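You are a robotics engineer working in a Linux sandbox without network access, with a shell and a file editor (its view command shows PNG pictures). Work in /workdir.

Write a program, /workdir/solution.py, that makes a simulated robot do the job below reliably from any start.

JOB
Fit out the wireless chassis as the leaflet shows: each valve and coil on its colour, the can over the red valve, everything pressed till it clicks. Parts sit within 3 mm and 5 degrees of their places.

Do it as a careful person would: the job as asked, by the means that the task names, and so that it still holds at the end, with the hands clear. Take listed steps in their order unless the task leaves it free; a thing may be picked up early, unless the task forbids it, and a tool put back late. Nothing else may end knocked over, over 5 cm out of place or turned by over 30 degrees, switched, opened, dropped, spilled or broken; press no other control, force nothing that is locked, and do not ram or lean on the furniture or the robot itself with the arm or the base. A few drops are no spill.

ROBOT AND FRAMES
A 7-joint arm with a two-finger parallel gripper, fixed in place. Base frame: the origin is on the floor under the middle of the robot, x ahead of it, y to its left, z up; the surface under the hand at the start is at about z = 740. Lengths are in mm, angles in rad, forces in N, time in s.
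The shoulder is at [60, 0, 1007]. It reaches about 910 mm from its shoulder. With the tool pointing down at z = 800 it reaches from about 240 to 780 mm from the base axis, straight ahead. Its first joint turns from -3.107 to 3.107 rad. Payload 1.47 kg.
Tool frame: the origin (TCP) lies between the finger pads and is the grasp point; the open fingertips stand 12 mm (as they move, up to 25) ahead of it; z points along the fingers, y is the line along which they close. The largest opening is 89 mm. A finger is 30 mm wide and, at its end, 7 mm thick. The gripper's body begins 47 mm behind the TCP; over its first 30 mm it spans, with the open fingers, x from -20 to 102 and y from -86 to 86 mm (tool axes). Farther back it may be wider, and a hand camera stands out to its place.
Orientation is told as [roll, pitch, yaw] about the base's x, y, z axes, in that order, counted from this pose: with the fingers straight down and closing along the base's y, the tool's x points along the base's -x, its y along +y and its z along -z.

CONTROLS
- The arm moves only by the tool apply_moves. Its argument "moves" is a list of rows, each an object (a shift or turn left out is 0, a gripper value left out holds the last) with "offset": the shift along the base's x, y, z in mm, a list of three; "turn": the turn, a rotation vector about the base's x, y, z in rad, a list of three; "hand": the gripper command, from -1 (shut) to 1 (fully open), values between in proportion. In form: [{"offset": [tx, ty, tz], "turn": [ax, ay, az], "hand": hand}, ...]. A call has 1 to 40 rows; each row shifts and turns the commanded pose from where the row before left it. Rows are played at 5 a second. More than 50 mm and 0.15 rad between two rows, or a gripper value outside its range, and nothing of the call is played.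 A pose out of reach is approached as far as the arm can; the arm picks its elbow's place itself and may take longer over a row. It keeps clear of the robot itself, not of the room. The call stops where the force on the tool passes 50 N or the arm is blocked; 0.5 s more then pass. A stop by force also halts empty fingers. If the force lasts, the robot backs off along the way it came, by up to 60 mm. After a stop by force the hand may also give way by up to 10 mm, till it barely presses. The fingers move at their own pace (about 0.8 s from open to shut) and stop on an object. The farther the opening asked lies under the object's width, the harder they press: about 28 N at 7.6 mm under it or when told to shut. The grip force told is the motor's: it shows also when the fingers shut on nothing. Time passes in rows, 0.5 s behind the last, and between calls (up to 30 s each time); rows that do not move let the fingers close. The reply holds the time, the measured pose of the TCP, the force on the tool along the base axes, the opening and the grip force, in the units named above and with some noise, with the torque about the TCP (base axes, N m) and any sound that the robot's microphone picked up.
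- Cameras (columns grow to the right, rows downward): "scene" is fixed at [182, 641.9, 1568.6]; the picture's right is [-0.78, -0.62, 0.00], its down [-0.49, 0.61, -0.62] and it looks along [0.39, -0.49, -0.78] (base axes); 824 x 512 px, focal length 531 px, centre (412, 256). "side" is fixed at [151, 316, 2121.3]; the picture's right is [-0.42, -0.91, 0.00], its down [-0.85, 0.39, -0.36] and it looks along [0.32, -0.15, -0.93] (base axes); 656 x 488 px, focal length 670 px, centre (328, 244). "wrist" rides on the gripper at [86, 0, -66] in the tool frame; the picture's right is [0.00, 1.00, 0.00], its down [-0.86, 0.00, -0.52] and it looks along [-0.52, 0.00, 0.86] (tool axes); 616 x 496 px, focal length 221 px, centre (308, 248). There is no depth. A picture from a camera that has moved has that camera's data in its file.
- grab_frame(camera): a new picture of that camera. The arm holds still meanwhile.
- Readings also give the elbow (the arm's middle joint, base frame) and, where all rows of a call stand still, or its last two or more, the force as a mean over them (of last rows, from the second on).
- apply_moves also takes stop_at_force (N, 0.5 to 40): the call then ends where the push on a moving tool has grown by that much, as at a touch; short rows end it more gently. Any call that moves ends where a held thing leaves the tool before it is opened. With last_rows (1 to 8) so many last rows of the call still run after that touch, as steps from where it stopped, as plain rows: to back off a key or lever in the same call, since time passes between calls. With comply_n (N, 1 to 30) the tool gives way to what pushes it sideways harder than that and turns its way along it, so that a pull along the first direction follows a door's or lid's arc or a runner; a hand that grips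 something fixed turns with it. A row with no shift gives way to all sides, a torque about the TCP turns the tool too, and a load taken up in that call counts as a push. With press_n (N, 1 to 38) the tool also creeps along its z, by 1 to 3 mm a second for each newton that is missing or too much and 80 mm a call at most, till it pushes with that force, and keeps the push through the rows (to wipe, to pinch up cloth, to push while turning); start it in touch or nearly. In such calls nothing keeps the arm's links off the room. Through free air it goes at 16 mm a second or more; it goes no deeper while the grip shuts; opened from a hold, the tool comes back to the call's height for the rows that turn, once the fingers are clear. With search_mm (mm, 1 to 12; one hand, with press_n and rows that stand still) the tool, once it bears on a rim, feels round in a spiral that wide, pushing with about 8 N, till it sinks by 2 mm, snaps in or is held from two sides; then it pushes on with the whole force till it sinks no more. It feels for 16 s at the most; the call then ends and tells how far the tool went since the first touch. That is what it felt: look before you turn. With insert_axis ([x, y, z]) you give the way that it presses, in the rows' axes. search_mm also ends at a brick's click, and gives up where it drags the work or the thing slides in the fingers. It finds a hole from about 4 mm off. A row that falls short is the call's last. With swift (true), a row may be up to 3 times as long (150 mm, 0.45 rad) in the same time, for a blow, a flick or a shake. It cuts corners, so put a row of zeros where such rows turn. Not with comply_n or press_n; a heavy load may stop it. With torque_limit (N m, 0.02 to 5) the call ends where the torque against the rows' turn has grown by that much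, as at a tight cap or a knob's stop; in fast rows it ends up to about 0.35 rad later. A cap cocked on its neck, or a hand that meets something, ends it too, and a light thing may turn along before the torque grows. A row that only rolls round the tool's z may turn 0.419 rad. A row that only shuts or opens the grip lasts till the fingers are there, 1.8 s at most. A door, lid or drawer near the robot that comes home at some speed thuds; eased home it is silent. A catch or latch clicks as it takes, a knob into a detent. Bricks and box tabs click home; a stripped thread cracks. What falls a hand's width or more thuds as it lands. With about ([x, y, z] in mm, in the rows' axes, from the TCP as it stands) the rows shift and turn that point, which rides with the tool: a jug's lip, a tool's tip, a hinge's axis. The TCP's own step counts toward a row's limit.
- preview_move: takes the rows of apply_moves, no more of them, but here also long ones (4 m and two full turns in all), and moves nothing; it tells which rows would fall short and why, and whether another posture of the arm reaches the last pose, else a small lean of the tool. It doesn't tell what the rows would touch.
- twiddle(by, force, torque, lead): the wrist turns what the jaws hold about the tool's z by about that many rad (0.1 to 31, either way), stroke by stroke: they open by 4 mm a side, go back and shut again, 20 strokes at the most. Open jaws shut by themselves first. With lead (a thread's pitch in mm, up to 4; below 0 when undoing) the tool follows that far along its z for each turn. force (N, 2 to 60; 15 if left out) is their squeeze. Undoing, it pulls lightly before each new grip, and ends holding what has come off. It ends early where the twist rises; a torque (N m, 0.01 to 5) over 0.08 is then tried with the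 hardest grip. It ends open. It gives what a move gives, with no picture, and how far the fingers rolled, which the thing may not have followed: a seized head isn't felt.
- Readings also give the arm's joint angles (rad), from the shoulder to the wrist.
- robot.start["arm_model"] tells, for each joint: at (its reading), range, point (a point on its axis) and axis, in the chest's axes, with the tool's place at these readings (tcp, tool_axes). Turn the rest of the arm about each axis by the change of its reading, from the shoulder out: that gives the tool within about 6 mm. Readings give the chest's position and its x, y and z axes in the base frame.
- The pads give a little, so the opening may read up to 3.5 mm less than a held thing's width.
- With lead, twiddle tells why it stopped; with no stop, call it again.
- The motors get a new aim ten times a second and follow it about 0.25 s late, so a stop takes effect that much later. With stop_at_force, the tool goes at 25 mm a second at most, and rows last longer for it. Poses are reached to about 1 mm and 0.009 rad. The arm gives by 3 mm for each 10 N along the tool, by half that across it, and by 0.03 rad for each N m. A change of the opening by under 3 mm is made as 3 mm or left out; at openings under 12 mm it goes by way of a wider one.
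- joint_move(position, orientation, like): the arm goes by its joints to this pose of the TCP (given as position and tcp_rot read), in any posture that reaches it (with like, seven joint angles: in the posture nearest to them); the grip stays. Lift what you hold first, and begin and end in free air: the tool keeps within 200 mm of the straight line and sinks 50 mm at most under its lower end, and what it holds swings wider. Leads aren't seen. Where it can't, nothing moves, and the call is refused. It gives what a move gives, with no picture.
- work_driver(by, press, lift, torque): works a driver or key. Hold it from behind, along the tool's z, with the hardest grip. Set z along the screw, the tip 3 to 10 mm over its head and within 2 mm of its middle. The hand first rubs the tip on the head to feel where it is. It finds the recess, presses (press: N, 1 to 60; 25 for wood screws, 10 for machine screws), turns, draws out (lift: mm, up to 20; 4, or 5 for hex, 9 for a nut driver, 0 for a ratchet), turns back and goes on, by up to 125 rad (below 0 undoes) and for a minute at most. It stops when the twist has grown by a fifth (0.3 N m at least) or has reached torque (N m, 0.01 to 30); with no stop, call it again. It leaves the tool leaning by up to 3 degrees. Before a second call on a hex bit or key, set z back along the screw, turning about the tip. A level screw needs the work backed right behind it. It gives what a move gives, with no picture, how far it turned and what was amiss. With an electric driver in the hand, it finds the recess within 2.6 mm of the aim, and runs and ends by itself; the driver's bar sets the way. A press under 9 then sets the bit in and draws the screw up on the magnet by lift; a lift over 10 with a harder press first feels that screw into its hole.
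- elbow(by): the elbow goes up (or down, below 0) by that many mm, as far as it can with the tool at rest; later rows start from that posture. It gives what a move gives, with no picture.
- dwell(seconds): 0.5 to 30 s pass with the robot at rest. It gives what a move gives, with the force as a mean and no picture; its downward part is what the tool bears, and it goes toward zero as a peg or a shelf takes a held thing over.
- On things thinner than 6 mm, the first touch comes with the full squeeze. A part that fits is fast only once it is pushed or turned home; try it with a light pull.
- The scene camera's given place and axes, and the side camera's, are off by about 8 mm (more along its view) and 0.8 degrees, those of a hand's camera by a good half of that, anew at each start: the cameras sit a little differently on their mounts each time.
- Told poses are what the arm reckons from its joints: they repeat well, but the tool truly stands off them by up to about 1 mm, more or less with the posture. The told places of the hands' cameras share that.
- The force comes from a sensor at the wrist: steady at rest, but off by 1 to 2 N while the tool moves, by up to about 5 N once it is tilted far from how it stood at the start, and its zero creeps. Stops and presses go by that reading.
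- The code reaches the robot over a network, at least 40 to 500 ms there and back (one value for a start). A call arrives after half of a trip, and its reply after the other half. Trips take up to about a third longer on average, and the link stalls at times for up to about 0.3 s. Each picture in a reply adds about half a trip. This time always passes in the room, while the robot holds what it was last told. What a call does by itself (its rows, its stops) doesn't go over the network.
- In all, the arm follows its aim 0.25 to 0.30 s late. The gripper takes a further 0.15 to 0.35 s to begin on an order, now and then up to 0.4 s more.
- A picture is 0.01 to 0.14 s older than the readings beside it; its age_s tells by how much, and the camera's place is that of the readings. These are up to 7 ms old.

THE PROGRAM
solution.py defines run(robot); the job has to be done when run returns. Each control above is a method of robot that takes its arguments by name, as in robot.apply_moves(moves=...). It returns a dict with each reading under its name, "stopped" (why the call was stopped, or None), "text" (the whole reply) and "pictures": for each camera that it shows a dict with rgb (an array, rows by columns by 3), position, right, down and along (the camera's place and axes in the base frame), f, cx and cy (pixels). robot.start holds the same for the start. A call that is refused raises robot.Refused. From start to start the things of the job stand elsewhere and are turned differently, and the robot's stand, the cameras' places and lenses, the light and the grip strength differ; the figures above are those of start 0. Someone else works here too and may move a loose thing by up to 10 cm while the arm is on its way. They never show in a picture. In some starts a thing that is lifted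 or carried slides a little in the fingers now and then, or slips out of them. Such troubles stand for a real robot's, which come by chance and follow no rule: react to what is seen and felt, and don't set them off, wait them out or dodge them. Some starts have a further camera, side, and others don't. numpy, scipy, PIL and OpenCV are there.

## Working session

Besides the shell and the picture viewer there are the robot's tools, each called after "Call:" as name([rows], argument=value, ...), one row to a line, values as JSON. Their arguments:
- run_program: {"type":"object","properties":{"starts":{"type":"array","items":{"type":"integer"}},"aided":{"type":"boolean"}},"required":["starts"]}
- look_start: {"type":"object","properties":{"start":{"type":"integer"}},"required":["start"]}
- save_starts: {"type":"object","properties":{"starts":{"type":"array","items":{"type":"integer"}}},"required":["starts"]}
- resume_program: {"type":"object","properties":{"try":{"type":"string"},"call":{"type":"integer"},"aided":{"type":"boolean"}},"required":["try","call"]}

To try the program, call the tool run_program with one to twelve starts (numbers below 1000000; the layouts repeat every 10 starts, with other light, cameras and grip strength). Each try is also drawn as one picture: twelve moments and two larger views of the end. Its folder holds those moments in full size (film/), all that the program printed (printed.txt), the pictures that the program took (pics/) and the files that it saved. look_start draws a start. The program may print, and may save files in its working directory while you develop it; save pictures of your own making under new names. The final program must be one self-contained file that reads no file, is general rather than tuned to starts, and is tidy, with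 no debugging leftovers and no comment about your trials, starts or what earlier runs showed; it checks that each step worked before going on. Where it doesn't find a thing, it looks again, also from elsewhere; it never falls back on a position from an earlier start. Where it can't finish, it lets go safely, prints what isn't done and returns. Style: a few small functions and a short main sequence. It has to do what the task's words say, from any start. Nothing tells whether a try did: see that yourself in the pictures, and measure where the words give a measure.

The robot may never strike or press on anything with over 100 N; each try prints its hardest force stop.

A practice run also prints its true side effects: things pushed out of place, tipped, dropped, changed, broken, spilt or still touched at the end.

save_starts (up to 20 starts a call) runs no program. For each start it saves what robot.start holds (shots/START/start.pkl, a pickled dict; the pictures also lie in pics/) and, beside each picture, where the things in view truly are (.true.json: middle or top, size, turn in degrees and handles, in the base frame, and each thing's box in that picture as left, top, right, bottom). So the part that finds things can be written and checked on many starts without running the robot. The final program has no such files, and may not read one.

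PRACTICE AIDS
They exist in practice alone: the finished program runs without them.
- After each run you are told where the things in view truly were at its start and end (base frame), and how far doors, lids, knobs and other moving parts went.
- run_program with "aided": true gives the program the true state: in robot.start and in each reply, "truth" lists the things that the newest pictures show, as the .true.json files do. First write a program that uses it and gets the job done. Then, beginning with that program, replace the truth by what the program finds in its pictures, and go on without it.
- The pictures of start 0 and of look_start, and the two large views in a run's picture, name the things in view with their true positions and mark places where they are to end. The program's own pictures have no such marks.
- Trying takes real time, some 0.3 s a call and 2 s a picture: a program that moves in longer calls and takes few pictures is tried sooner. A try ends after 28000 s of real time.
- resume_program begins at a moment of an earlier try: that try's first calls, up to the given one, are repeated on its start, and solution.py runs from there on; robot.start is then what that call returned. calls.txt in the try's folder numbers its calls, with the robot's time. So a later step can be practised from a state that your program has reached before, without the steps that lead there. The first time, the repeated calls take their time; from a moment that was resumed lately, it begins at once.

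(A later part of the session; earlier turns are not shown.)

Call:
run_program(starts=[30,31,32,33,34,35,36,37,38,39], aided=true)

```text
start 30: the program ran to its end; ended at 1182 s after 600 calls; force stops 0; side effects: none; picture: runs/012_start30/film.png
truly, at the start (base frame, mm): wireless chassis middle [563.0, 57.0, 792.0], turned -90.0 degrees; red radio valve middle [593.0, -338.0, 789.0], turned -167.0 degrees; gold radio valve middle [426.0, -161.0, 755.0], turned -56.0 degrees; grey radio valve middle [761.0, -49.0, 755.0], turned -85.0 degrees; large glass valve middle [733.0, -139.0, 759.0], turned -31.0 degrees; slim glass valve middle [602.0, -247.0, 759.0], turned 52.0 degrees; green tuning coil middle [705.0, 298.0, 755.0], turned 78.0 degrees; orange tuning coil middle [664.0, 506.0, 755.0], turned -7.0 degrees; small control knob middle [462.0, 511.0, 750.0], turned -66.0 degrees; large control knob middle [747.0, 44.0, 750.0], turned -159.0 degrees; small control knob middle [420.0, 131.0, 750.0], turned 121.0 degrees; screening can middle [596.0, 436.0, 762.0], turned -11.0 degrees
truly, at the end (base frame, mm): wireless chassis middle [563.0, 57.0, 792.0], turned -90.0 degrees; red radio valve middle [566.0, 175.0, 825.0], turned -117.0 degrees; gold radio valve middle [624.0, 108.0, 825.0], turned 5.0 degrees; grey radio valve middle [560.0, 103.0, 825.0], turned 98.0 degrees; large glass valve middle [559.0, 27.0, 831.0], turned -131.0 degrees; slim glass valve middle [555.0, -51.0, 828.0], turned -145.0 degrees; green tuning coil middle [628.0, 176.0, 811.0], turned 90.0 degrees; orange tuning coil middle [625.0, 38.0, 806.0], turned 165.0 degrees; small control knob middle [499.0, -43.0, 796.0], turned -101.0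 degrees; large control knob middle [499.0, 57.0, 796.0], turned -90.0 degrees; small control knob middle [498.0, 157.0, 796.0], turned 121.0 degrees; screening can middle [566.0, 175.0, 824.0], turned -153.0 degrees; wireless leaflet middle [938.0, 11.0, 873.0], turned -96.0 degrees
Setback: the can has moved.
All parts are pressed home.

start 31: the program ran to its end; ended at 1246 s after 712 calls; force stops 0; side effects: none; picture: runs/012_start31/film.png
truly, at the start (base frame, mm): wireless chassis middle [507.0, 10.0, 792.0], turned -161.0 degrees; red radio valve middle [720.0, -246.0, 755.0], turned -158.0 degrees; gold radio valve middle [505.0, -356.0, 755.0], turned -150.0 degrees; grey radio valve middle [736.0, -172.0, 755.0], turned -65.0 degrees; large glass valve middle [732.0, -315.0, 759.0], turned -10.0 degrees; slim glass valve middle [636.0, -401.0, 754.0], turned 0.0 degrees; green tuning coil middle [606.0, 241.0, 755.0], turned 134.0 degrees; orange tuning coil middle [654.0, 394.0, 755.0], turned 66.0 degrees; small control knob middle [585.0, 428.0, 750.0], turned 96.0 degrees; large control knob middle [711.0, 196.0, 750.0], turned 34.0 degrees; small control knob middle [756.0, 263.0, 750.0], turned 133.0 degrees; screening can middle [409.0, 318.0, 762.0], turned 4.0 degrees
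truly, at the end (base frame, mm): wireless chassis middle [507.0, 10.0, 792.0], turned -161.0 degrees; red radio valve middle [620.0, 44.0, 825.0], turned -151.0 degrees; gold radio valve middle [574.0, -33.0, 825.0], turned 160.0 degrees; grey radio valve middle [550.0, 27.0, 825.0], turned 166.0 degrees; large glass valve middle [477.0, 4.0, 831.0], turned -126.0 degrees; slim glass valve middle [402.0, -17.0, 828.0], turned 165.0 degrees; green tuning coil middle [640.0, -14.0, 811.0], turned 116.0 degrees; orange tuning coil middle [508.0, -55.0, 806.0], turned 64.0 degrees; small control knob middle [391.0, 39.0, 796.0], turned 57.0 degrees; large control knob middle [486.0, 71.0, 796.0], turned -21.0 degrees; small control knob middle [581.0, 103.0, 796.0], turned 41.0 degrees; screening can middle [620.0, 44.0, 824.0], turned -98.0 degrees; wireless leaflet middle [926.0, 124.0, 873.0], turned -100.0 degrees; valve rack middle [618.0, -280.0, 748.0], turned -90.0 degrees
Setback: the small knob has moved.
Setback: the orange coil slipped out of the fingers.
Setback: the arm found no way there.
All parts are pressed home.

start 32: the program ran to its end; ended at 1428 s after 632 calls; force stops 0; side effects: none; picture: runs/012_start32/film.png
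truly, at the start (base frame, mm): wireless chassis middle [525.0, 118.0, 792.0], turned 3.0 degrees; red radio valve middle [623.0, -64.0, 755.0], turned -128.0 degrees; gold radio valve middle [497.0, -54.0, 755.0], turned -60.0 degrees; grey radio valve middle [599.0, -385.0, 755.0], turned -101.0 degrees; large glass valve middle [504.0, -148.0, 759.0], turned -75.0 degrees; slim glass valve middle [706.0, -383.0, 754.0], turned -79.0 degrees; green tuning coil middle [523.0, 426.0, 755.0], turned -11.0 degrees; orange tuning coil middle [794.0, 431.0, 755.0], turned -172.0 degrees; small control knob middle [776.0, 273.0, 750.0], turned -83.0 degrees; large control knob middle [574.0, 313.0, 750.0], turned 136.0 degrees; small control knob middle [691.0, 345.0, 750.0], turned -101.0 degrees; screening can middle [374.0, 304.0, 762.0], turned 88.0 degrees; valve rack middle [612.0, -250.0, 748.0], turned -90.0 degrees
truly, at the end (base frame, mm): wireless chassis middle [525.0, 118.0, 792.0], turned 3.0 degrees; red radio valve middle [407.0, 116.0, 825.0], turned -101.0 degrees; gold radio valve middle [472.0, 177.0, 825.0], turned -70.0 degrees; grey radio valve middle [479.0, 113.0, 825.0], turned 111.0 degrees; large glass valve middle [555.0, 115.0, 831.0], turned -99.0 degrees; slim glass valve middle [633.0, 115.0, 828.0], turned 73.0 degrees; green tuning coil middle [404.0, 178.0, 811.0], turned -50.0 degrees; orange tuning coil middle [542.0, 180.0, 806.0], turned 94.0 degrees; small control knob middle [628.0, 58.0, 796.0], turned -140.0 degrees; large control knob middle [528.0, 54.0, 796.0], turned 81.0 degrees; small control knob middle [428.0, 49.0, 796.0], turned 151.0 degrees; screening can middle [407.0, 116.0, 824.0], turned 91.0 degrees
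Setback: the fingers did not close on the small knob as they should.
All parts are pressed home.

start 33: the program ran to its end; ended at 1379 s after 688 calls; force stops 1, the hardest at 50 N; side effects: none; picture: runs/012_start33/film.png
truly, at the start (base frame, mm): wireless chassis middle [542.0, 16.0, 792.0], turned 100.0 degrees; red radio valve middle [528.0, -490.0, 755.0], turned 71.0 degrees; gold radio valve middle [515.0, -187.0, 755.0], turned -122.0 degrees; grey radio valve middle [477.0, -406.0, 765.0], turned -155.0 degrees; large glass valve middle [713.0, -243.0, 759.0], turned 43.0 degrees; slim glass valve middle [403.0, -322.0, 754.0], turned -92.0 degrees; green tuning coil middle [727.0, -44.0, 755.0], turned -19.0 degrees; orange tuning coil middle [518.0, 445.0, 755.0], turned -76.0 degrees; small control knob middle [719.0, 37.0, 750.0], turned -58.0 degrees; large control knob middle [739.0, 124.0, 750.0], turned -160.0 degrees; small control knob middle [513.0, 219.0, 750.0], turned -121.0 degrees; screening can middle [803.0, 332.0, 762.0], turned 150.0 degrees
truly, at the end (base frame, mm): wireless chassis middle [540.0, 16.0, 792.0], turned 99.0 degrees; red radio valve middle [555.0, -101.0, 825.0], turned -180.0 degrees; gold radio valve middle [487.0, -43.0, 825.0], turned -123.0 degrees; grey radio valve middle [550.0, -29.0, 825.0], turned 31.0 degrees; large glass valve middle [540.0, 46.0, 831.0], turned 108.0 degrees; slim glass valve middle [531.0, 124.0, 828.0], turned -133.0 degrees; green tuning coil middle [494.0, -111.0, 811.0], turned 174.0 degrees; orange tuning coil middle [476.0, 26.0, 806.0], turned -146.0 degrees; small control knob middle [619.0, -73.0, 796.0], turned -77.0 degrees; large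 control knob middle [604.0, 26.0, 796.0], turned -122.0 degrees; small control knob middle [588.0, 125.0, 796.0], turned -135.0 degrees; screening can middle [555.0, -101.0, 824.0], turned -12.0 degrees; valve rack middle [507.0, -330.0, 748.0], turned -94.0 degrees; wireless leaflet middle [913.0, -110.0, 873.0], turned -80.0 degrees
Setback: the fingers did not close on the other small knob as they should.
Setback: the green coil slipped out of the fingers.
Setback: the green coil slipped out of the fingers.
All parts are pressed home.

start 34: the program ran to its end; ended at 1253 s after 631 calls; force stops 0; side effects: none; picture: runs/012_start34/film.png
truly, at the start (base frame, mm): wireless chassis middle [456.0, -7.0, 792.0], turned 9.0 degrees; red radio valve middle [504.0, -278.0, 755.0], turned -150.0 degrees; gold radio valve middle [642.0, -418.0, 755.0], turned -174.0 degrees; grey radio valve middle [693.0, -156.0, 755.0], turned -4.0 degrees; large glass valve middle [530.0, -403.0, 759.0], turned -72.0 degrees; slim glass valve middle [725.0, -42.0, 754.0], turned -43.0 degrees; green tuning coil middle [681.0, 76.0, 755.0], turned -59.0 degrees; orange tuning coil middle [737.0, 330.0, 755.0], turned -134.0 degrees; small control knob middle [719.0, 158.0, 750.0], turned 40.0 degrees; large control knob middle [483.0, 493.0, 750.0], turned 35.0 degrees; small control knob middle [614.0, 248.0, 750.0], turned -176.0 degrees; screening can middle [418.0, 201.0, 762.0], turned 58.0 degrees; valve rack middle [629.0, -289.0, 748.0], turned -90.0 degrees
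truly, at the end (base frame, mm): wireless chassis middle [456.0, -7.0, 792.0], turned 9.0 degrees; red radio valve middle [339.0, -22.0, 825.0], turned 130.0 degrees; gold radio valve middle [397.0, 46.0, 825.0], turned -160.0 degrees; grey radio valve middle [411.0, -16.0, 825.0], turned -158.0 degrees; large glass valve middle [486.0, -6.0, 831.0], turned -103.0 degrees; slim glass valve middle [564.0, 3.0, 828.0], turned 87.0 degrees; green tuning coil middle [329.0, 39.0, 811.0], turned -144.0 degrees; orange tuning coil middle [466.0, 58.0, 806.0], turned -158.0 degrees; small control knob middle [565.0, -54.0, 796.0], turned 71.0 degrees; large control knob middle [466.0, -70.0, 796.0], turned -80.0 degrees; small control knob middle [368.0, -86.0, 796.0], turned 84.0 degrees; screening can middle [339.0, -22.0, 824.0], turned 84.0 degrees
Setback: the orange coil has moved.
All parts are pressed home.

start 35: the program ran to its end; ended at 1284 s after 667 calls; force stops 0; side effects: none; picture: runs/012_start35/film.png
truly, at the start (base frame, mm): wireless chassis middle [429.0, 23.0, 792.0], turned -81.0 degrees; red radio valve middle [477.0, -293.0, 755.0], turned 88.0 degrees; gold radio valve middle [749.0, -238.0, 755.0], turned -13.0 degrees; grey radio valve middle [576.0, -433.0, 755.0], turned -155.0 degrees; large glass valve middle [682.0, -80.0, 759.0], turned 48.0 degrees; slim glass valve middle [454.0, -190.0, 754.0], turned 80.0 degrees; green tuning coil middle [656.0, 97.0, 755.0], turned 162.0 degrees; orange tuning coil middle [747.0, 237.0, 755.0], turned 46.0 degrees; small control knob middle [662.0, 26.0, 750.0], turned -64.0 degrees; large control knob middle [833.0, 353.0, 750.0], turned 72.0 degrees; small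 control knob middle [758.0, 134.0, 750.0], turned 76.0 degrees; screening can middle [452.0, 306.0, 762.0], turned 47.0 degrees
truly, at the end (base frame, mm): wireless chassis middle [429.0, 23.0, 792.0], turned -80.0 degrees; red radio valve middle [413.0, 140.0, 825.0], turned -70.0 degrees; gold radio valve middle [482.0, 82.0, 825.0], turned -58.0 degrees; grey radio valve middle [419.0, 68.0, 825.0], turned -159.0 degrees; large glass valve middle [430.0, -7.0, 831.0], turned 91.0 degrees; slim glass valve middle [439.0, -85.0, 828.0], turned -89.0 degrees; green tuning coil middle [474.0, 150.0, 811.0], turned 159.0 degrees; orange tuning coil middle [493.0, 13.0, 806.0], turned 131.0 degrees; small control knob middle [349.0, 111.0, 796.0], turned -105.0 degrees; large control knob middle [847.0, 442.0, 750.0], turned 73.0 degrees; small control knob middle [383.0, -86.0, 796.0], turned 146.0 degrees; screening can middle [413.0, 140.0, 824.0], turned 136.0 degrees
Setback: the large knob has moved.
Setback: there is no way to take hold of the large knob.
Setback: there is no way to take hold of the large knob.
Setback: there is no way to take hold of the large knob.
Setback: there is no way to take hold of the large knob.
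Setback: there is no way to take hold of the large knob.
Setback: there is no way to take hold of the large knob.
Setback: there is no way to take hold of the large knob.
Setback: there is no way to take hold of the large knob.
Setback: there is no way to take hold of the large knob.
Not done: large knob.

start 36: the program ran to its end; ended at 1192 s after 611 calls; force stops 0; side effects: none; picture: runs/012_start36/film.png
truly, at the start (base frame, mm): wireless chassis middle [480.0, 62.0, 792.0], turned 17.0 degrees; red radio valve middle [558.0, -172.0, 766.0], turned -172.0 degrees; gold radio valve middle [599.0, -381.0, 755.0], turned -176.0 degrees; grey radio valve middle [652.0, -400.0, 755.0], turned 50.0 degrees; large glass valve middle [433.0, -182.0, 759.0], turned -75.0 degrees; slim glass valve middle [717.0, -97.0, 754.0], turned 165.0 degrees; green tuning coil middle [418.0, 272.0, 755.0], turned 83.0 degrees; orange tuning coil middle [527.0, 293.0, 755.0], turned 31.0 degrees; small control knob middle [425.0, 353.0, 750.0], turned -95.0 degrees; large control knob middle [739.0, 60.0, 750.0], turned 14.0 degrees; small control knob middle [660.0, 439.0, 750.0], turned 13.0 degrees; screening can middle [615.0, 572.0, 762.0], turned -143.0 degrees
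truly, at the end (base frame, mm): wireless chassis middle [480.0, 62.0, 792.0], turned 17.0 degrees; red radio valve middle [366.0, 31.0, 825.0], turned -122.0 degrees; gold radio valve middle [414.0, 106.0, 825.0], turned 81.0 degrees; grey radio valve middle [436.0, 46.0, 825.0], turned -119.0 degrees; large glass valve middle [509.0, 67.0, 831.0], turned 116.0 degrees; slim glass valve middle [585.0, 86.0, 828.0], turned -75.0 degrees; green tuning coil middle [347.0, 90.0, 811.0], turned 62.0 degrees; orange tuning coil middle [480.0, 127.0, 806.0], turned -106.0 degrees; small control knob middle [594.0, 30.0, 796.0], turned -119.0 degrees; large control knob middle [498.0, 1.0, 796.0], turned -56.0 degrees; small control knob middle [403.0, -29.0, 796.0], turned -133.0 degrees; screening can middle [366.0, 31.0, 824.0], turned -119.0 degrees; valve rack middle [535.0, -208.0, 748.0], turned -105.0 degrees
Setback: the orange coil slipped out of the fingers.
All parts are pressed home.

start 37: the program ran to its end; ended at 1185 s after 598 calls; force stops 0; side effects: none; picture: runs/012_start37/film.png
truly, at the start (base frame, mm): wireless chassis middle [499.0, -14.0, 792.0], turned -3.0 degrees; red radio valve middle [474.0, -340.0, 755.0], turned 118.0 degrees; gold radio valve middle [709.0, -403.0, 755.0], turned -57.0 degrees; grey radio valve middle [750.0, -114.0, 755.0], turned -147.0 degrees; large glass valve middle [741.0, -279.0, 759.0], turned -84.0 degrees; slim glass valve middle [648.0, -162.0, 754.0], turned 180.0 degrees; green tuning coil middle [627.0, 421.0, 755.0], turned -165.0 degrees; orange tuning coil middle [785.0, 386.0, 755.0], turned 148.0 degrees; small control knob middle [390.0, 274.0, 750.0], turned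 -86.0 degrees; large control knob middle [620.0, 305.0, 750.0], turned -104.0 degrees; small control knob middle [484.0, 314.0, 750.0], turned -67.0 degrees; screening can middle [383.0, 193.0, 762.0], turned -73.0 degrees
truly, at the end (base frame, mm): wireless chassis middle [499.0, -14.0, 792.0], turned -3.0 degrees; red radio valve middle [381.0, -4.0, 825.0], turned -51.0 degrees; gold radio valve middle [452.0, 51.0, 825.0], turned -32.0 degrees; grey radio valve middle [452.0, -13.0, 825.0], turned 90.0 degrees; large glass valve middle [528.0, -19.0, 831.0], turned -109.0 degrees; slim glass valve middle [606.0, -27.0, 828.0], turned 81.0 degrees; green tuning coil middle [384.0, 58.0, 811.0], turned 160.0 degrees; orange tuning coil middle [522.0, 47.0, 806.0], turned 56.0 degrees; small control knob middle [595.0, -83.0, 796.0], turned -96.0 degrees; large control knob middle [495.0, -78.0, 796.0], turned -95.0 degrees; small control knob middle [395.0, -73.0, 796.0], turned -99.0 degrees; screening can middle [381.0, -4.0, 824.0], turned -164.0 degrees
All parts are pressed home.

start 38: the program ran to its end; ended at 1079 s after 601 calls; force stops 0; side effects: none; picture: runs/012_start38/film.png
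truly, at the start (base frame, mm): wireless chassis middle [483.0, 128.0, 792.0], turned -178.0 degrees; red radio valve middle [488.0, -105.0, 755.0], turned 116.0 degrees; gold radio valve middle [755.0, -124.0, 755.0], turned 51.0 degrees; grey radio valve middle [700.0, -258.0, 755.0], turned -95.0 degrees; large glass valve middle [601.0, -258.0, 769.0], turned -140.0 degrees; slim glass valve middle [746.0, -37.0, 754.0], turned -119.0 degrees; green tuning coil middle [736.0, 74.0, 755.0], turned 21.0 degrees; orange tuning coil middle [452.0, 265.0, 755.0], turned -18.0 degrees; small control knob middle [584.0, 322.0, 750.0], turned -31.0 degrees; large control knob middle [719.0, 190.0, 750.0], turned -135.0 degrees; small control knob middle [696.0, 434.0, 750.0], turned -89.0 degrees; screening can middle [696.0, 317.0, 762.0], turned -128.0 degrees; valve rack middle [612.0, -200.0, 748.0], turned -90.0 degrees
truly, at the end (base frame, mm): wireless chassis middle [483.0, 128.0, 792.0], turned -178.0 degrees; red radio valve middle [601.0, 128.0, 825.0], turned -30.0 degrees; gold radio valve middle [535.0, 68.0, 825.0], turned 152.0 degrees; grey radio valve middle [529.0, 132.0, 825.0], turned 169.0 degrees; large glass valve middle [453.0, 131.0, 831.0], turned 164.0 degrees; slim glass valve middle [375.0, 133.0, 828.0], turned -91.0 degrees; green tuning coil middle [603.0, 66.0, 811.0], turned 69.0 degrees; orange tuning coil middle [465.0, 66.0, 806.0], turned -173.0 degrees; small control knob middle [581.0, 195.0, 796.0], turned -55.0 degrees; large control knob middle [481.0, 192.0, 796.0], turned -65.0 degrees; small control knob middle [381.0, 189.0, 796.0], turned 176.0 degrees; screening can middle [601.0, 128.0, 824.0], turned -34.0 degrees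; wireless leaflet middle [927.0, 10.0, 873.0], turned -95.0 degrees; valve rack middle [612.0, -200.0, 748.0], turned -90.0 degrees
All parts are pressed home.

start 39: the program ran to its end; ended at 1493 s after 636 calls; force stops 0; side effects: none; picture: runs/012_start39/film.png
truly, at the start (base frame, mm): wireless chassis middle [465.0, 36.0, 792.0], turned -52.0 degrees; red radio valve middle [730.0, -315.0, 755.0], turned -54.0 degrees; gold radio valve middle [740.0, -242.0, 755.0], turned -21.0 degrees; grey radio valve middle [445.0, -400.0, 755.0], turned -85.0 degrees; large glass valve middle [438.0, -238.0, 759.0], turned -115.0 degrees; slim glass valve middle [704.0, 72.0, 754.0], turned -68.0 degrees; green tuning coil middle [565.0, 315.0, 755.0], turned -58.0 degrees; orange tuning coil middle [610.0, 447.0, 755.0], turned 84.0 degrees; small control knob middle [393.0, 367.0, 750.0], turned 136.0 degrees; large control knob middle [663.0, 254.0, 750.0], turned 7.0 degrees; small control knob middle [658.0, 546.0, 750.0], turned 173.0 degrees; screening can middle [471.0, 463.0, 762.0], turned 1.0 degrees; valve rack middle [533.0, -271.0, 748.0], turned -104.0 degrees
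truly, at the end (base frame, mm): wireless chassis middle [465.0, 36.0, 792.0], turned -52.0 degrees; red radio valve middle [396.0, 132.0, 825.0], turned 118.0 degrees; gold radio valve middle [483.0, 114.0, 825.0], turned 158.0 degrees; grey radio valve middle [435.0, 71.0, 825.0], turned -5.0 degrees; large glass valve middle [480.0, 10.0, 831.0], turned -93.0 degrees; slim glass valve middle [525.0, -54.0, 828.0], turned 63.0 degrees; green tuning coil middle [445.0, 170.0, 811.0], turned -99.0 degrees; orange tuning coil middle [526.0, 58.0, 806.0], turned -145.0 degrees; small control knob middle [353.0, 76.0, 796.0], turned 120.0 degrees; large control knob middle [415.0, -3.0, 796.0], turned -83.0 degrees; small control knob middle [476.0, -82.0, 796.0], turned 49.0 degrees; screening can middle [396.0, 132.0, 824.0], turned -101.0 degrees
Setback: the fingers did not close on the other small knob as they should.
All parts are pressed home.
```

```bash
cd /workdir; ls; wc -l src/*; ls dev; cat dev/build.py; cat dev/lg.py
```

```text
data
dev
pics
runs
shots
solution.py
src
start0
v
   39 src/a1_head.py
   38 src/a2_paint.py
   15 src/a3_dbg.py
   99 src/b_shapes.py
   84 src/c_models.py
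  252 src/d_vision.py
   98 src/e_find.py
   97 src/f_arm.py
  190 src/g_cell.py
  186 src/h_look.py
  192 src/i_plan.py
  268 src/j_act.py
 1558 total
a1.py
a2.py
base0.py
build.py
cal0.py
data
e1.py
e2.py
e3.py
e4.py
h1.py
h2.py
h3.py
h4.py
h5.py
k1.py
k2.py
k3.py
k4.py
k5.py
k6.py
k7.py
k8.py
kin0.py
lg.py
log.txt
mont.py
paints.json
rect.py
rv.py
sol.py
sub.py
t1.py
t2.py
t3.py
t4.py
t5.py
t6.py
t7.py
t8.py
util.py
v
ver.py
x7.npy
import glob,json,sys,os
os.chdir('/workdir')
def source():
    s=''.join(open(f).read() for f in sorted(glob.glob('src/*.py')))
    P=json.load(open('dev/paints.json'))
    rows=['    "%s": ((%.2f, %.3f, %.3f), (%.2f, %.3f, %.3f), (%.2f, %.2f, %.2f)),'%(k,*v[0],*v[1],*v[2]) for k,v in P.items()]
    return s.replace('@@PAINTS@@','\n'.join(rows))
if __name__=='__main__':
    s=source(); open('dev/sol.py','w').write(s)
    if len(sys.argv)>1:
        open('solution.py','w').write(s+''.join(open(f).read() for f in sys.argv[1:] if f!='-'))
import sys,re,glob
for d in sorted(glob.glob(f'/workdir/runs/{sys.argv[1]}_start*'),key=lambda d:int(d.split('start')[1])):
    cur=''; out=[]; last=''; full=len(sys.argv)>2
    for l in open(d+'/log.txt'):
        t=re.sub(' +',' ',l[5:].strip())
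        if t.startswith('pressed'): cur+=' T'+last+' P'+t.split(']')[0][8:]+']'+('r' if 'rim' in t else '')
        elif t.startswith('touched'): last=t.split(']')[0].split()[-1]
        elif t.startswith('off'): cur+=' off'+t.split(']')[0].split()[-1]+('!' if 'snap' in t else '')
        elif t.startswith('eased'): cur+=' e'
        elif t.startswith('top'): cur+=' '+t.split('[')[0].strip()+('!' if 'snap' in t else '')
        elif t.startswith('SEATED'):
            if full or cur.count(' T')>1 or 'hard' in cur: out.append(l[:5]+t[7:].replace(' snap','')+cur)
            cur=''
        elif t.startswith(('SETBACK','END','slip at','refused','route','first','straight','elbowX')):
            x=(t+(cur if t.startswith('SETBACK') else ''))[:150]
            if not out or out[-1][5:]!=x: out.append(l[:5]+x)
            if t.startswith('SETBACK'): cur=''
        elif t.startswith('slid'):
            v=[float(x) for x in re.findall(r'-?\d+\.?\d*',t)]
            if max(map(abs,v[:3]))>2.5 or abs(v[3])>4: out.append(l[:5]+t)
    print('==',d.split('/')[-1]); print('\n'.join(out[:40]))
```

```bash
cd /workdir; cat src/a1_head.py src/a2_paint.py src/a3_dbg.py src/b_shapes.py src/c_models.py
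```

```text
"""Fits out the wireless chassis in the leaflet's order: knobs, coils, valves, can.

The hand camera is calibrated on the chassis, and all things are found by matching
shape models to its pictures. A part that lies, or is too far out, is first stood up
on a clear spot; then it is taken from above, measured in the hand and pressed home.
Lengths are in mm, angles in rad, forces in N.
"""
import copy
import itertools

import cv2
import numpy as np
from scipy.optimize import least_squares
from scipy.spatial.transform import Rotation

PI = np.pi
TABLE_Z = 740.0
X, Y, Z = np.eye(3)
TOOL_DOWN = np.diag([-1.0, 1.0, -1.0])


def turn(vector):
    return Rotation.from_rotvec(vector).as_matrix()


def about(axis, angles):
    return turn(np.multiply.outer(angles, axis))


def unit(v):
    return v / np.linalg.norm(v, axis=-1, keepdims=True).clip(1e-9)


def grid(*values):
    return np.stack(np.meshgrid(*values, indexing="ij"), -1).reshape(-1, len(values))


def rotate(R, v):
    return (R @ np.asarray(v, float)[..., None])[..., 0]

# ---------------------------------------------------------------- colours

# Mean, spread and correlations of (log brightness, redness, blueness), with the bench's green as white.
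PAINTS = {
@@PAINTS@@
}
PAINT = {name: k for k, name in enumerate([*PAINTS, "mirror", "hidden"])}
HIDDEN = PAINT["hidden"]


def hue(rgb):
    total = rgb.sum(-1) + 0.15
    return np.stack([np.log(total / 3), (rgb[..., 0] - rgb[..., 1]) / total,
                     (rgb[..., 2] - rgb[..., 1]) / total], -1)


def likelihoods(bench):
    """Log likelihood of every paint for every colour code, given the bench's colour."""
    hues = hue(grid(*[np.arange(2, 256, 4.0)] * 3) / bench)
    table = np.zeros((HIDDEN + 1, len(hues)), np.float32)
    for k, (mean, spread, (a, b, c)) in enumerate(PAINTS.values()):
        root = np.linalg.cholesky(np.outer(spread, spread) * [[1, a, b], [a, 1, c], [b, c, 1]])
        far = (np.linalg.solve(root, (hues - mean).T) ** 2).sum(0)
        table[k] = np.maximum(-np.log(root.diagonal()).sum() - 4 * np.log1p(far / 5), 1.0)
    table[PAINT["mirror"]] = np.maximum(table[PAINT["tin"]], table[PAINT["bench"]] - 0.2)
    return table


def colour_code(rgb):
    return (rgb.clip(0, 255).astype(np.int32) >> 2) @ np.array([4096, 64, 1], np.int32)


def bench_colour(views):
    rgb = np.concatenate([cv2.blur(view.rgb, (5, 5))[:260:4, ::4].reshape(-1, 3) for view in views]) + 1.0
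    green = (2 * rgb[:, 1] - rgb[:, 0] - rgb[:, 2]) / rgb.sum(1)
    return np.median(rgb[np.abs(green - np.percentile(green, 70)) < 0.04], 0)

import time as _time  #dbg
_T0 = _time.time()  #dbg
KNOWN_KEYS = {"mean force", "stopped", "text", "time_s", "position", "tcp_rot", "wrist_force", "moment", "grip_width", "finger_force", "joint angles", "elbow", "chest position", "chest axes", "truth", "pictures", "arm_model", "joints allow a turn about the tool's z of", "stops so far"}  #dbg
np.set_printoptions(suppress=True, linewidth=200)  #dbg
def note(*a): print("%4.0f" % (_time.time() - _T0), *a, file=open("log.txt", "a"), flush=True)  #dbg
import pickle as _pickle  #dbg
def dump(cell, tag, views, part):  #dbg
    _pickle.dump(dict(tag=tag, views=[(v.index, v.opening) for v in views], error=cell.camera.error.copy(), bench=cell.camera.bench, colour=cell.colour, mount=(cell.camera.p, cell.camera.R), things=[(t.name, t.p, t.R) for t in cell.things()], part=(part.name, part.p, part.R), truth=cell.truth), open("states.pkl", "ab"))  #dbg
_ALIAS = {'large control knob':'large knob','small control knob':'small knob','orange tuning coil':'orange coil','green tuning coil':'green coil','grey radio valve':'grey valve','gold radio valve':'gold valve','red radio valve':'red valve','slim glass valve':'slim valve','large glass valve':'large valve','screening can':'can'}  #dbg
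def true_of(cell, name, p):  #dbg
    ts = [t for t in cell.truth or [] if _ALIAS.get(t["name"]) == name.replace("other ", "")]  #dbg
    return min(ts, key=lambda t: np.linalg.norm(p - t["centre"])) if ts else None  #dbg
def report(cell, tag, part):  #dbg
    t = true_of(cell, part.name, part.p)  #dbg
    note(" ", tag, part.name, part.p.round(1), "tilt %.0f az %.0f" % (np.degrees(np.arccos(part.R[2, 2].clip(-1, 1))), np.degrees(np.arctan2(part.R[1, 2], part.R[0, 2]))), "q %.1f px %d edges %.2f" % (getattr(part, "total", 0) / max(getattr(part, "pixels", 0), 1), getattr(part, "pixels", 0), getattr(part, "agreed", 0) / max(getattr(part, "sought", 1), 1)), "| err %s tilt %s" % ((part.p - t["centre"]).round(1), t["tilt"]) if t else "")  #dbg

# ---------------------------------------------------------------- shapes

class Lathe:
    """A body of revolution about z; each (z, radius, paint) ends one band of its outline."""

    def __init__(self, outline, at=(0, 0, 0)):
        self.at = np.array(at, float)
        self.bands = [(a[0], a[1], b[0], b[1], PAINT[b[2]]) for a, b in zip(outline, outline[1:])]
        z, r = np.array([o[:2] for o in outline], float).T
        self.middle = self.at + Z * (z.min() + z.max()) / 2
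        self.half = np.array([r.max(), r.max(), np.ptp(z) / 2])

    def hit(self, eye, rays):
        """Yields the rays' depth (inf where they miss) and the paint, for each band."""
        o = eye - self.at
        aa, ab, dz = (rays[..., :2] ** 2).sum(-1), rays[..., :2] @ o[:2], rays[..., 2]
        bb = o[:2] @ o[:2]
        for z0, r0, z1, r1, paint in self.bands:
            if z0 == z1:
                t = (z0 - o[2]) / dz
                rr = aa * t * t + 2 * ab * t + bb
                yield np.where((rr - r0 * r0) * (rr - r1 * r1) <= 0, t, np.inf), paint
                continue
            slope = (r1 - r0) / (z1 - z0)
            r = r0 + slope * (o[2] - z0)
            a, b = aa - (slope * dz) ** 2, ab - r * slope * dz
            root = np.sqrt(b * b - a * (bb - r * r))
            for t in ((-b - root) / a, (-b + root) / a):
                z = o[2] + t * dz
                yield np.where((z - z0) * (z - z1) <= 0, t, np.inf), paint

    def skin(self, step):
        """Yields points on the surface as (point, normal, area, paint)."""
        for z0, r0, z1, r1, paint in self.bands:
            length = np.hypot(z1 - z0, r1 - r0)
            rings = max(1, round(length / step))
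            for k in range(rings):
                z, r = np.array([z0, r0]) + (k + 0.5) / rings * np.array([z1 - z0, r1 - r0])
                n = max(3, round(2 * PI * r / step))
                for out in about(Z, (np.arange(n) + k / 2) * 2 * PI / n) @ X:
                    normal = (out * (z1 - z0) + Z * (r0 - r1)) / length
                    yield self.at + r * out + z * Z, normal, 2 * PI * r * length / rings / n, paint


class Block:
    """A box between two corners."""

    def __init__(self, low, high, paint):
        self.middle, self.half = np.add(low, high) / 2, np.abs(np.subtract(high, low)) / 2
        self.paint = PAINT[paint]

    def hit(self, eye, rays):
        a, b = (self.middle - self.half - eye) / rays, (self.middle + self.half - eye) / rays
        near, far = np.minimum(a, b).max(-1), np.maximum(a, b).min(-1)
        yield np.where(near <= far, near, np.inf), self.paint

    def skin(self, step):
        for axis, sign in itertools.product(range(3), (-1, 1)):
            counts = np.maximum(1, np.round(2 * self.half / step)).astype(int)
            spans = [(np.arange(n) + 0.5) * 2 / n - 1 for n in counts]
            spans[axis] = [sign]
            points = grid(*spans)
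            area = 4 * self.half.prod() / self.half[axis] / len(points)
            for point in points:
                yield self.middle + point * self.half, sign * np.eye(3)[axis], area, self.paint


class Thing:
    """Solids in a frame with origin p and axes R. A part's origin is its middle, z runs to its top."""

    def __init__(self, name, solids, step=9.0):
        self.name, self.solids = name, solids
        self.p, self.R = None, np.eye(3)
        self.skin = [np.array(c) for c in zip(*(s for solid in solids for s in solid.skin(step)))]

    def at(self, p, R):
        placed = copy.copy(self)
        placed.p, placed.R = np.array(p, float), R
        return placed

    def world(self, points):
        return np.asarray(points, float) @ self.R.T + self.p

    def local(self, points):
        return (points - self.p) @ self.R

    def distance(self, points):
        """Signed distance from the solids' bounding boxes and cylinders."""
        points, nearest = self.local(points), np.inf
        for solid in self.solids:
            d = np.abs(points - solid.middle)
            if isinstance(solid, Lathe):
                d = np.stack([np.hypot(d[..., 0], d[..., 1]), d[..., 2]], -1) - solid.half[1:]
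            else:
                d = d - solid.half
            nearest = np.minimum(nearest, np.linalg.norm(d.clip(0), axis=-1) + d.max(-1).clip(None, 0))
        return nearest


class Part(Thing):
    """A loose part; waist is the stretch (from, to, diameter) that the fingers may hold.

    A squat part may be let go a little over the bench, where the fingers reach lower than it does.
    """

    def __init__(self, name, outline, waist, paint):
        self.length = max(o[0] for o in outline)
        self.radius = max(o[1] for o in outline)
        self.waist, self.paint = waist, PAINT[paint]
        self.fall = 6.0 if self.length < 2 * self.radius else 0.0
        body = Lathe(outline, -Z * self.length / 2)
        super().__init__(name, [body], min(9.0, self.length / 3))
        self.outline = np.array([o[:2] for o in outline], float) - [self.length / 2, 0]


def knob(name, r, paint):
    return Part(name, [(0, 0), (0, 3.5, "black"), (0, r, paint), (19, r, paint), (20, r - 0.8, paint),
                       (20, 0, paint)], (0, 20, 2 * r), paint)


def coil(length, paint):
    return Part(paint + " coil", [(0, 0), (0, 5.7, "black"), (0, 14.6, "brown"), (7, 14.8, "brown"), (7.5, 15.4, paint),
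                                  (length - 5, 15.4, paint), (length - 4.5, 14.8, paint), (length, 14.4, "brown"),
                                  (length, 11, "brown"), (length, 0, paint)], (0, length, 30), paint)


def metal_valve(paint):
    return Part(paint + " valve", [(0, 0), (0, 13, "black"), (16.5, 13, "black"), (22, 15.2, paint), (49, 15.2, paint),
                                   (58, 11.3, paint), (66, 10.7, paint), (69.5, 4.2, paint), (78, 4.2, "brass"),
                                   (78, 0, "brass")], (22, 49, 30), paint)


def glass_valve(name, base, bulb, waist):
    return Part(name, [(0, 0), (0, 13, base), (17, 13, base)] + [(z, r, "glass") for z, r in bulb],
                waist, "glass")


PARTS = [
    knob("large knob", 18.3, "cream"), knob("small knob", 13.4, "brown"), knob("other small knob", 13.4, "brown"),
    coil(40, "orange"), coil(50, "green"),
    metal_valve("grey"), metal_valve("gold"), metal_valve("red"),
    glass_valve("slim valve", "blue", [(21, 14.1), (72, 14.1), (80, 10.3), (84, 0)], (22, 70, 28)),
    glass_valve("large valve", "cream", [(30, 15.6), (48, 20.3), (58, 20.3), (70, 15), (82, 13.8), (88, 9), (90, 0)],
                (46, 60, 41)),
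    Part("can", [(60, 0), (0, 21, "inside"), (0, 22, "tin"), (70, 22, "mirror"), (74, 18, "tin"), (74, 13.3, "tin"),
                 (74, 0, "inside")], (0, 68, 44), "tin"),
]
DECK = 45.0
SEATS = {
    "large knob": (0, -64), "small knob": (-101, -64), "other small knob": (101, -64),
    "orange coil": (20.1, 62.9), "green coil": (-118.9, 66.9),
    "grey valve": (-46.5, -1.5), "gold valve": (-50.4, 63), "red valve": (-119, 4.5),
    "slim valve": (108.7, -7.6), "large valve": (30.1, -3.5),
}
SEAT_PAINTS = {"grey valve": "slate", "gold valve": "gold", "red valve": "red", "slim valve": "blue",
               "large valve": "cream", "orange coil": "orange", "green coil": "green"}


def fitting(name):
    """The shaft, peg or socket on the chassis that takes this part."""
    paint = SEAT_PAINTS.get(name)
    if "knob" in name:
        outlines = [(0, 7), (1.7, 7, "brass"), (1.7, 2.8, "brass")], [(1.7, 2.8), (14, 2.8, "tin"), (14, 0, "tin")]
    elif "coil" in name:
        outlines = [(0, 19.1), (0.8, 19.1, paint), (0.8, 5.4, paint)], [(0.8, 5.4), (18.4, 5.4, "brass"), (18.4, 0, "brass")]
    else:
        outlines = ([(0, 23.4), (0.8, 23.4, paint), (0.8, 18.3, paint)],
                    [(0.8, 18.3), (10.5, 18.3, "brown"), (10.5, 13.9, "brown"), (1.2, 13.9, "brown"), (1.2, 0, paint)])
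    return [Lathe(outline, (*SEATS[name], DECK)) for outline in outlines]


CHASSIS = Thing("chassis", [Block((-155, -95, 0), (155, 95, DECK), "steel"),
                            Block((72, 50, DECK), (140, 76, 104), "black"),
                            Block((84, 36, DECK + 12), (128, 90, 92), "gold")]
                + [solid for name in SEATS for solid in fitting(name)], 20.0)
RACK = Thing("rack", [Block((-90, -62, 0), (90, 62, 10), "wood")], 16.0)
LEAFLET = Thing("leaflet", [Block((-210, -96 + 12 * k, 33 * k), (210, 96, 33 * k + 33), "paper")
                            for k in range(8)], 40.0)
LEAFLET_ROOM = Thing("leaflet", [Block((-222, -86 + 12 * k, 33 * k), (222, 140, 33 * k + 33), "hidden")
                                 for k in range(8)], 400.0)
SPEAKER = Thing("loudspeaker", [Block((-120, -65, 0), (120, 65, 240), "teak")], 30.0)
```

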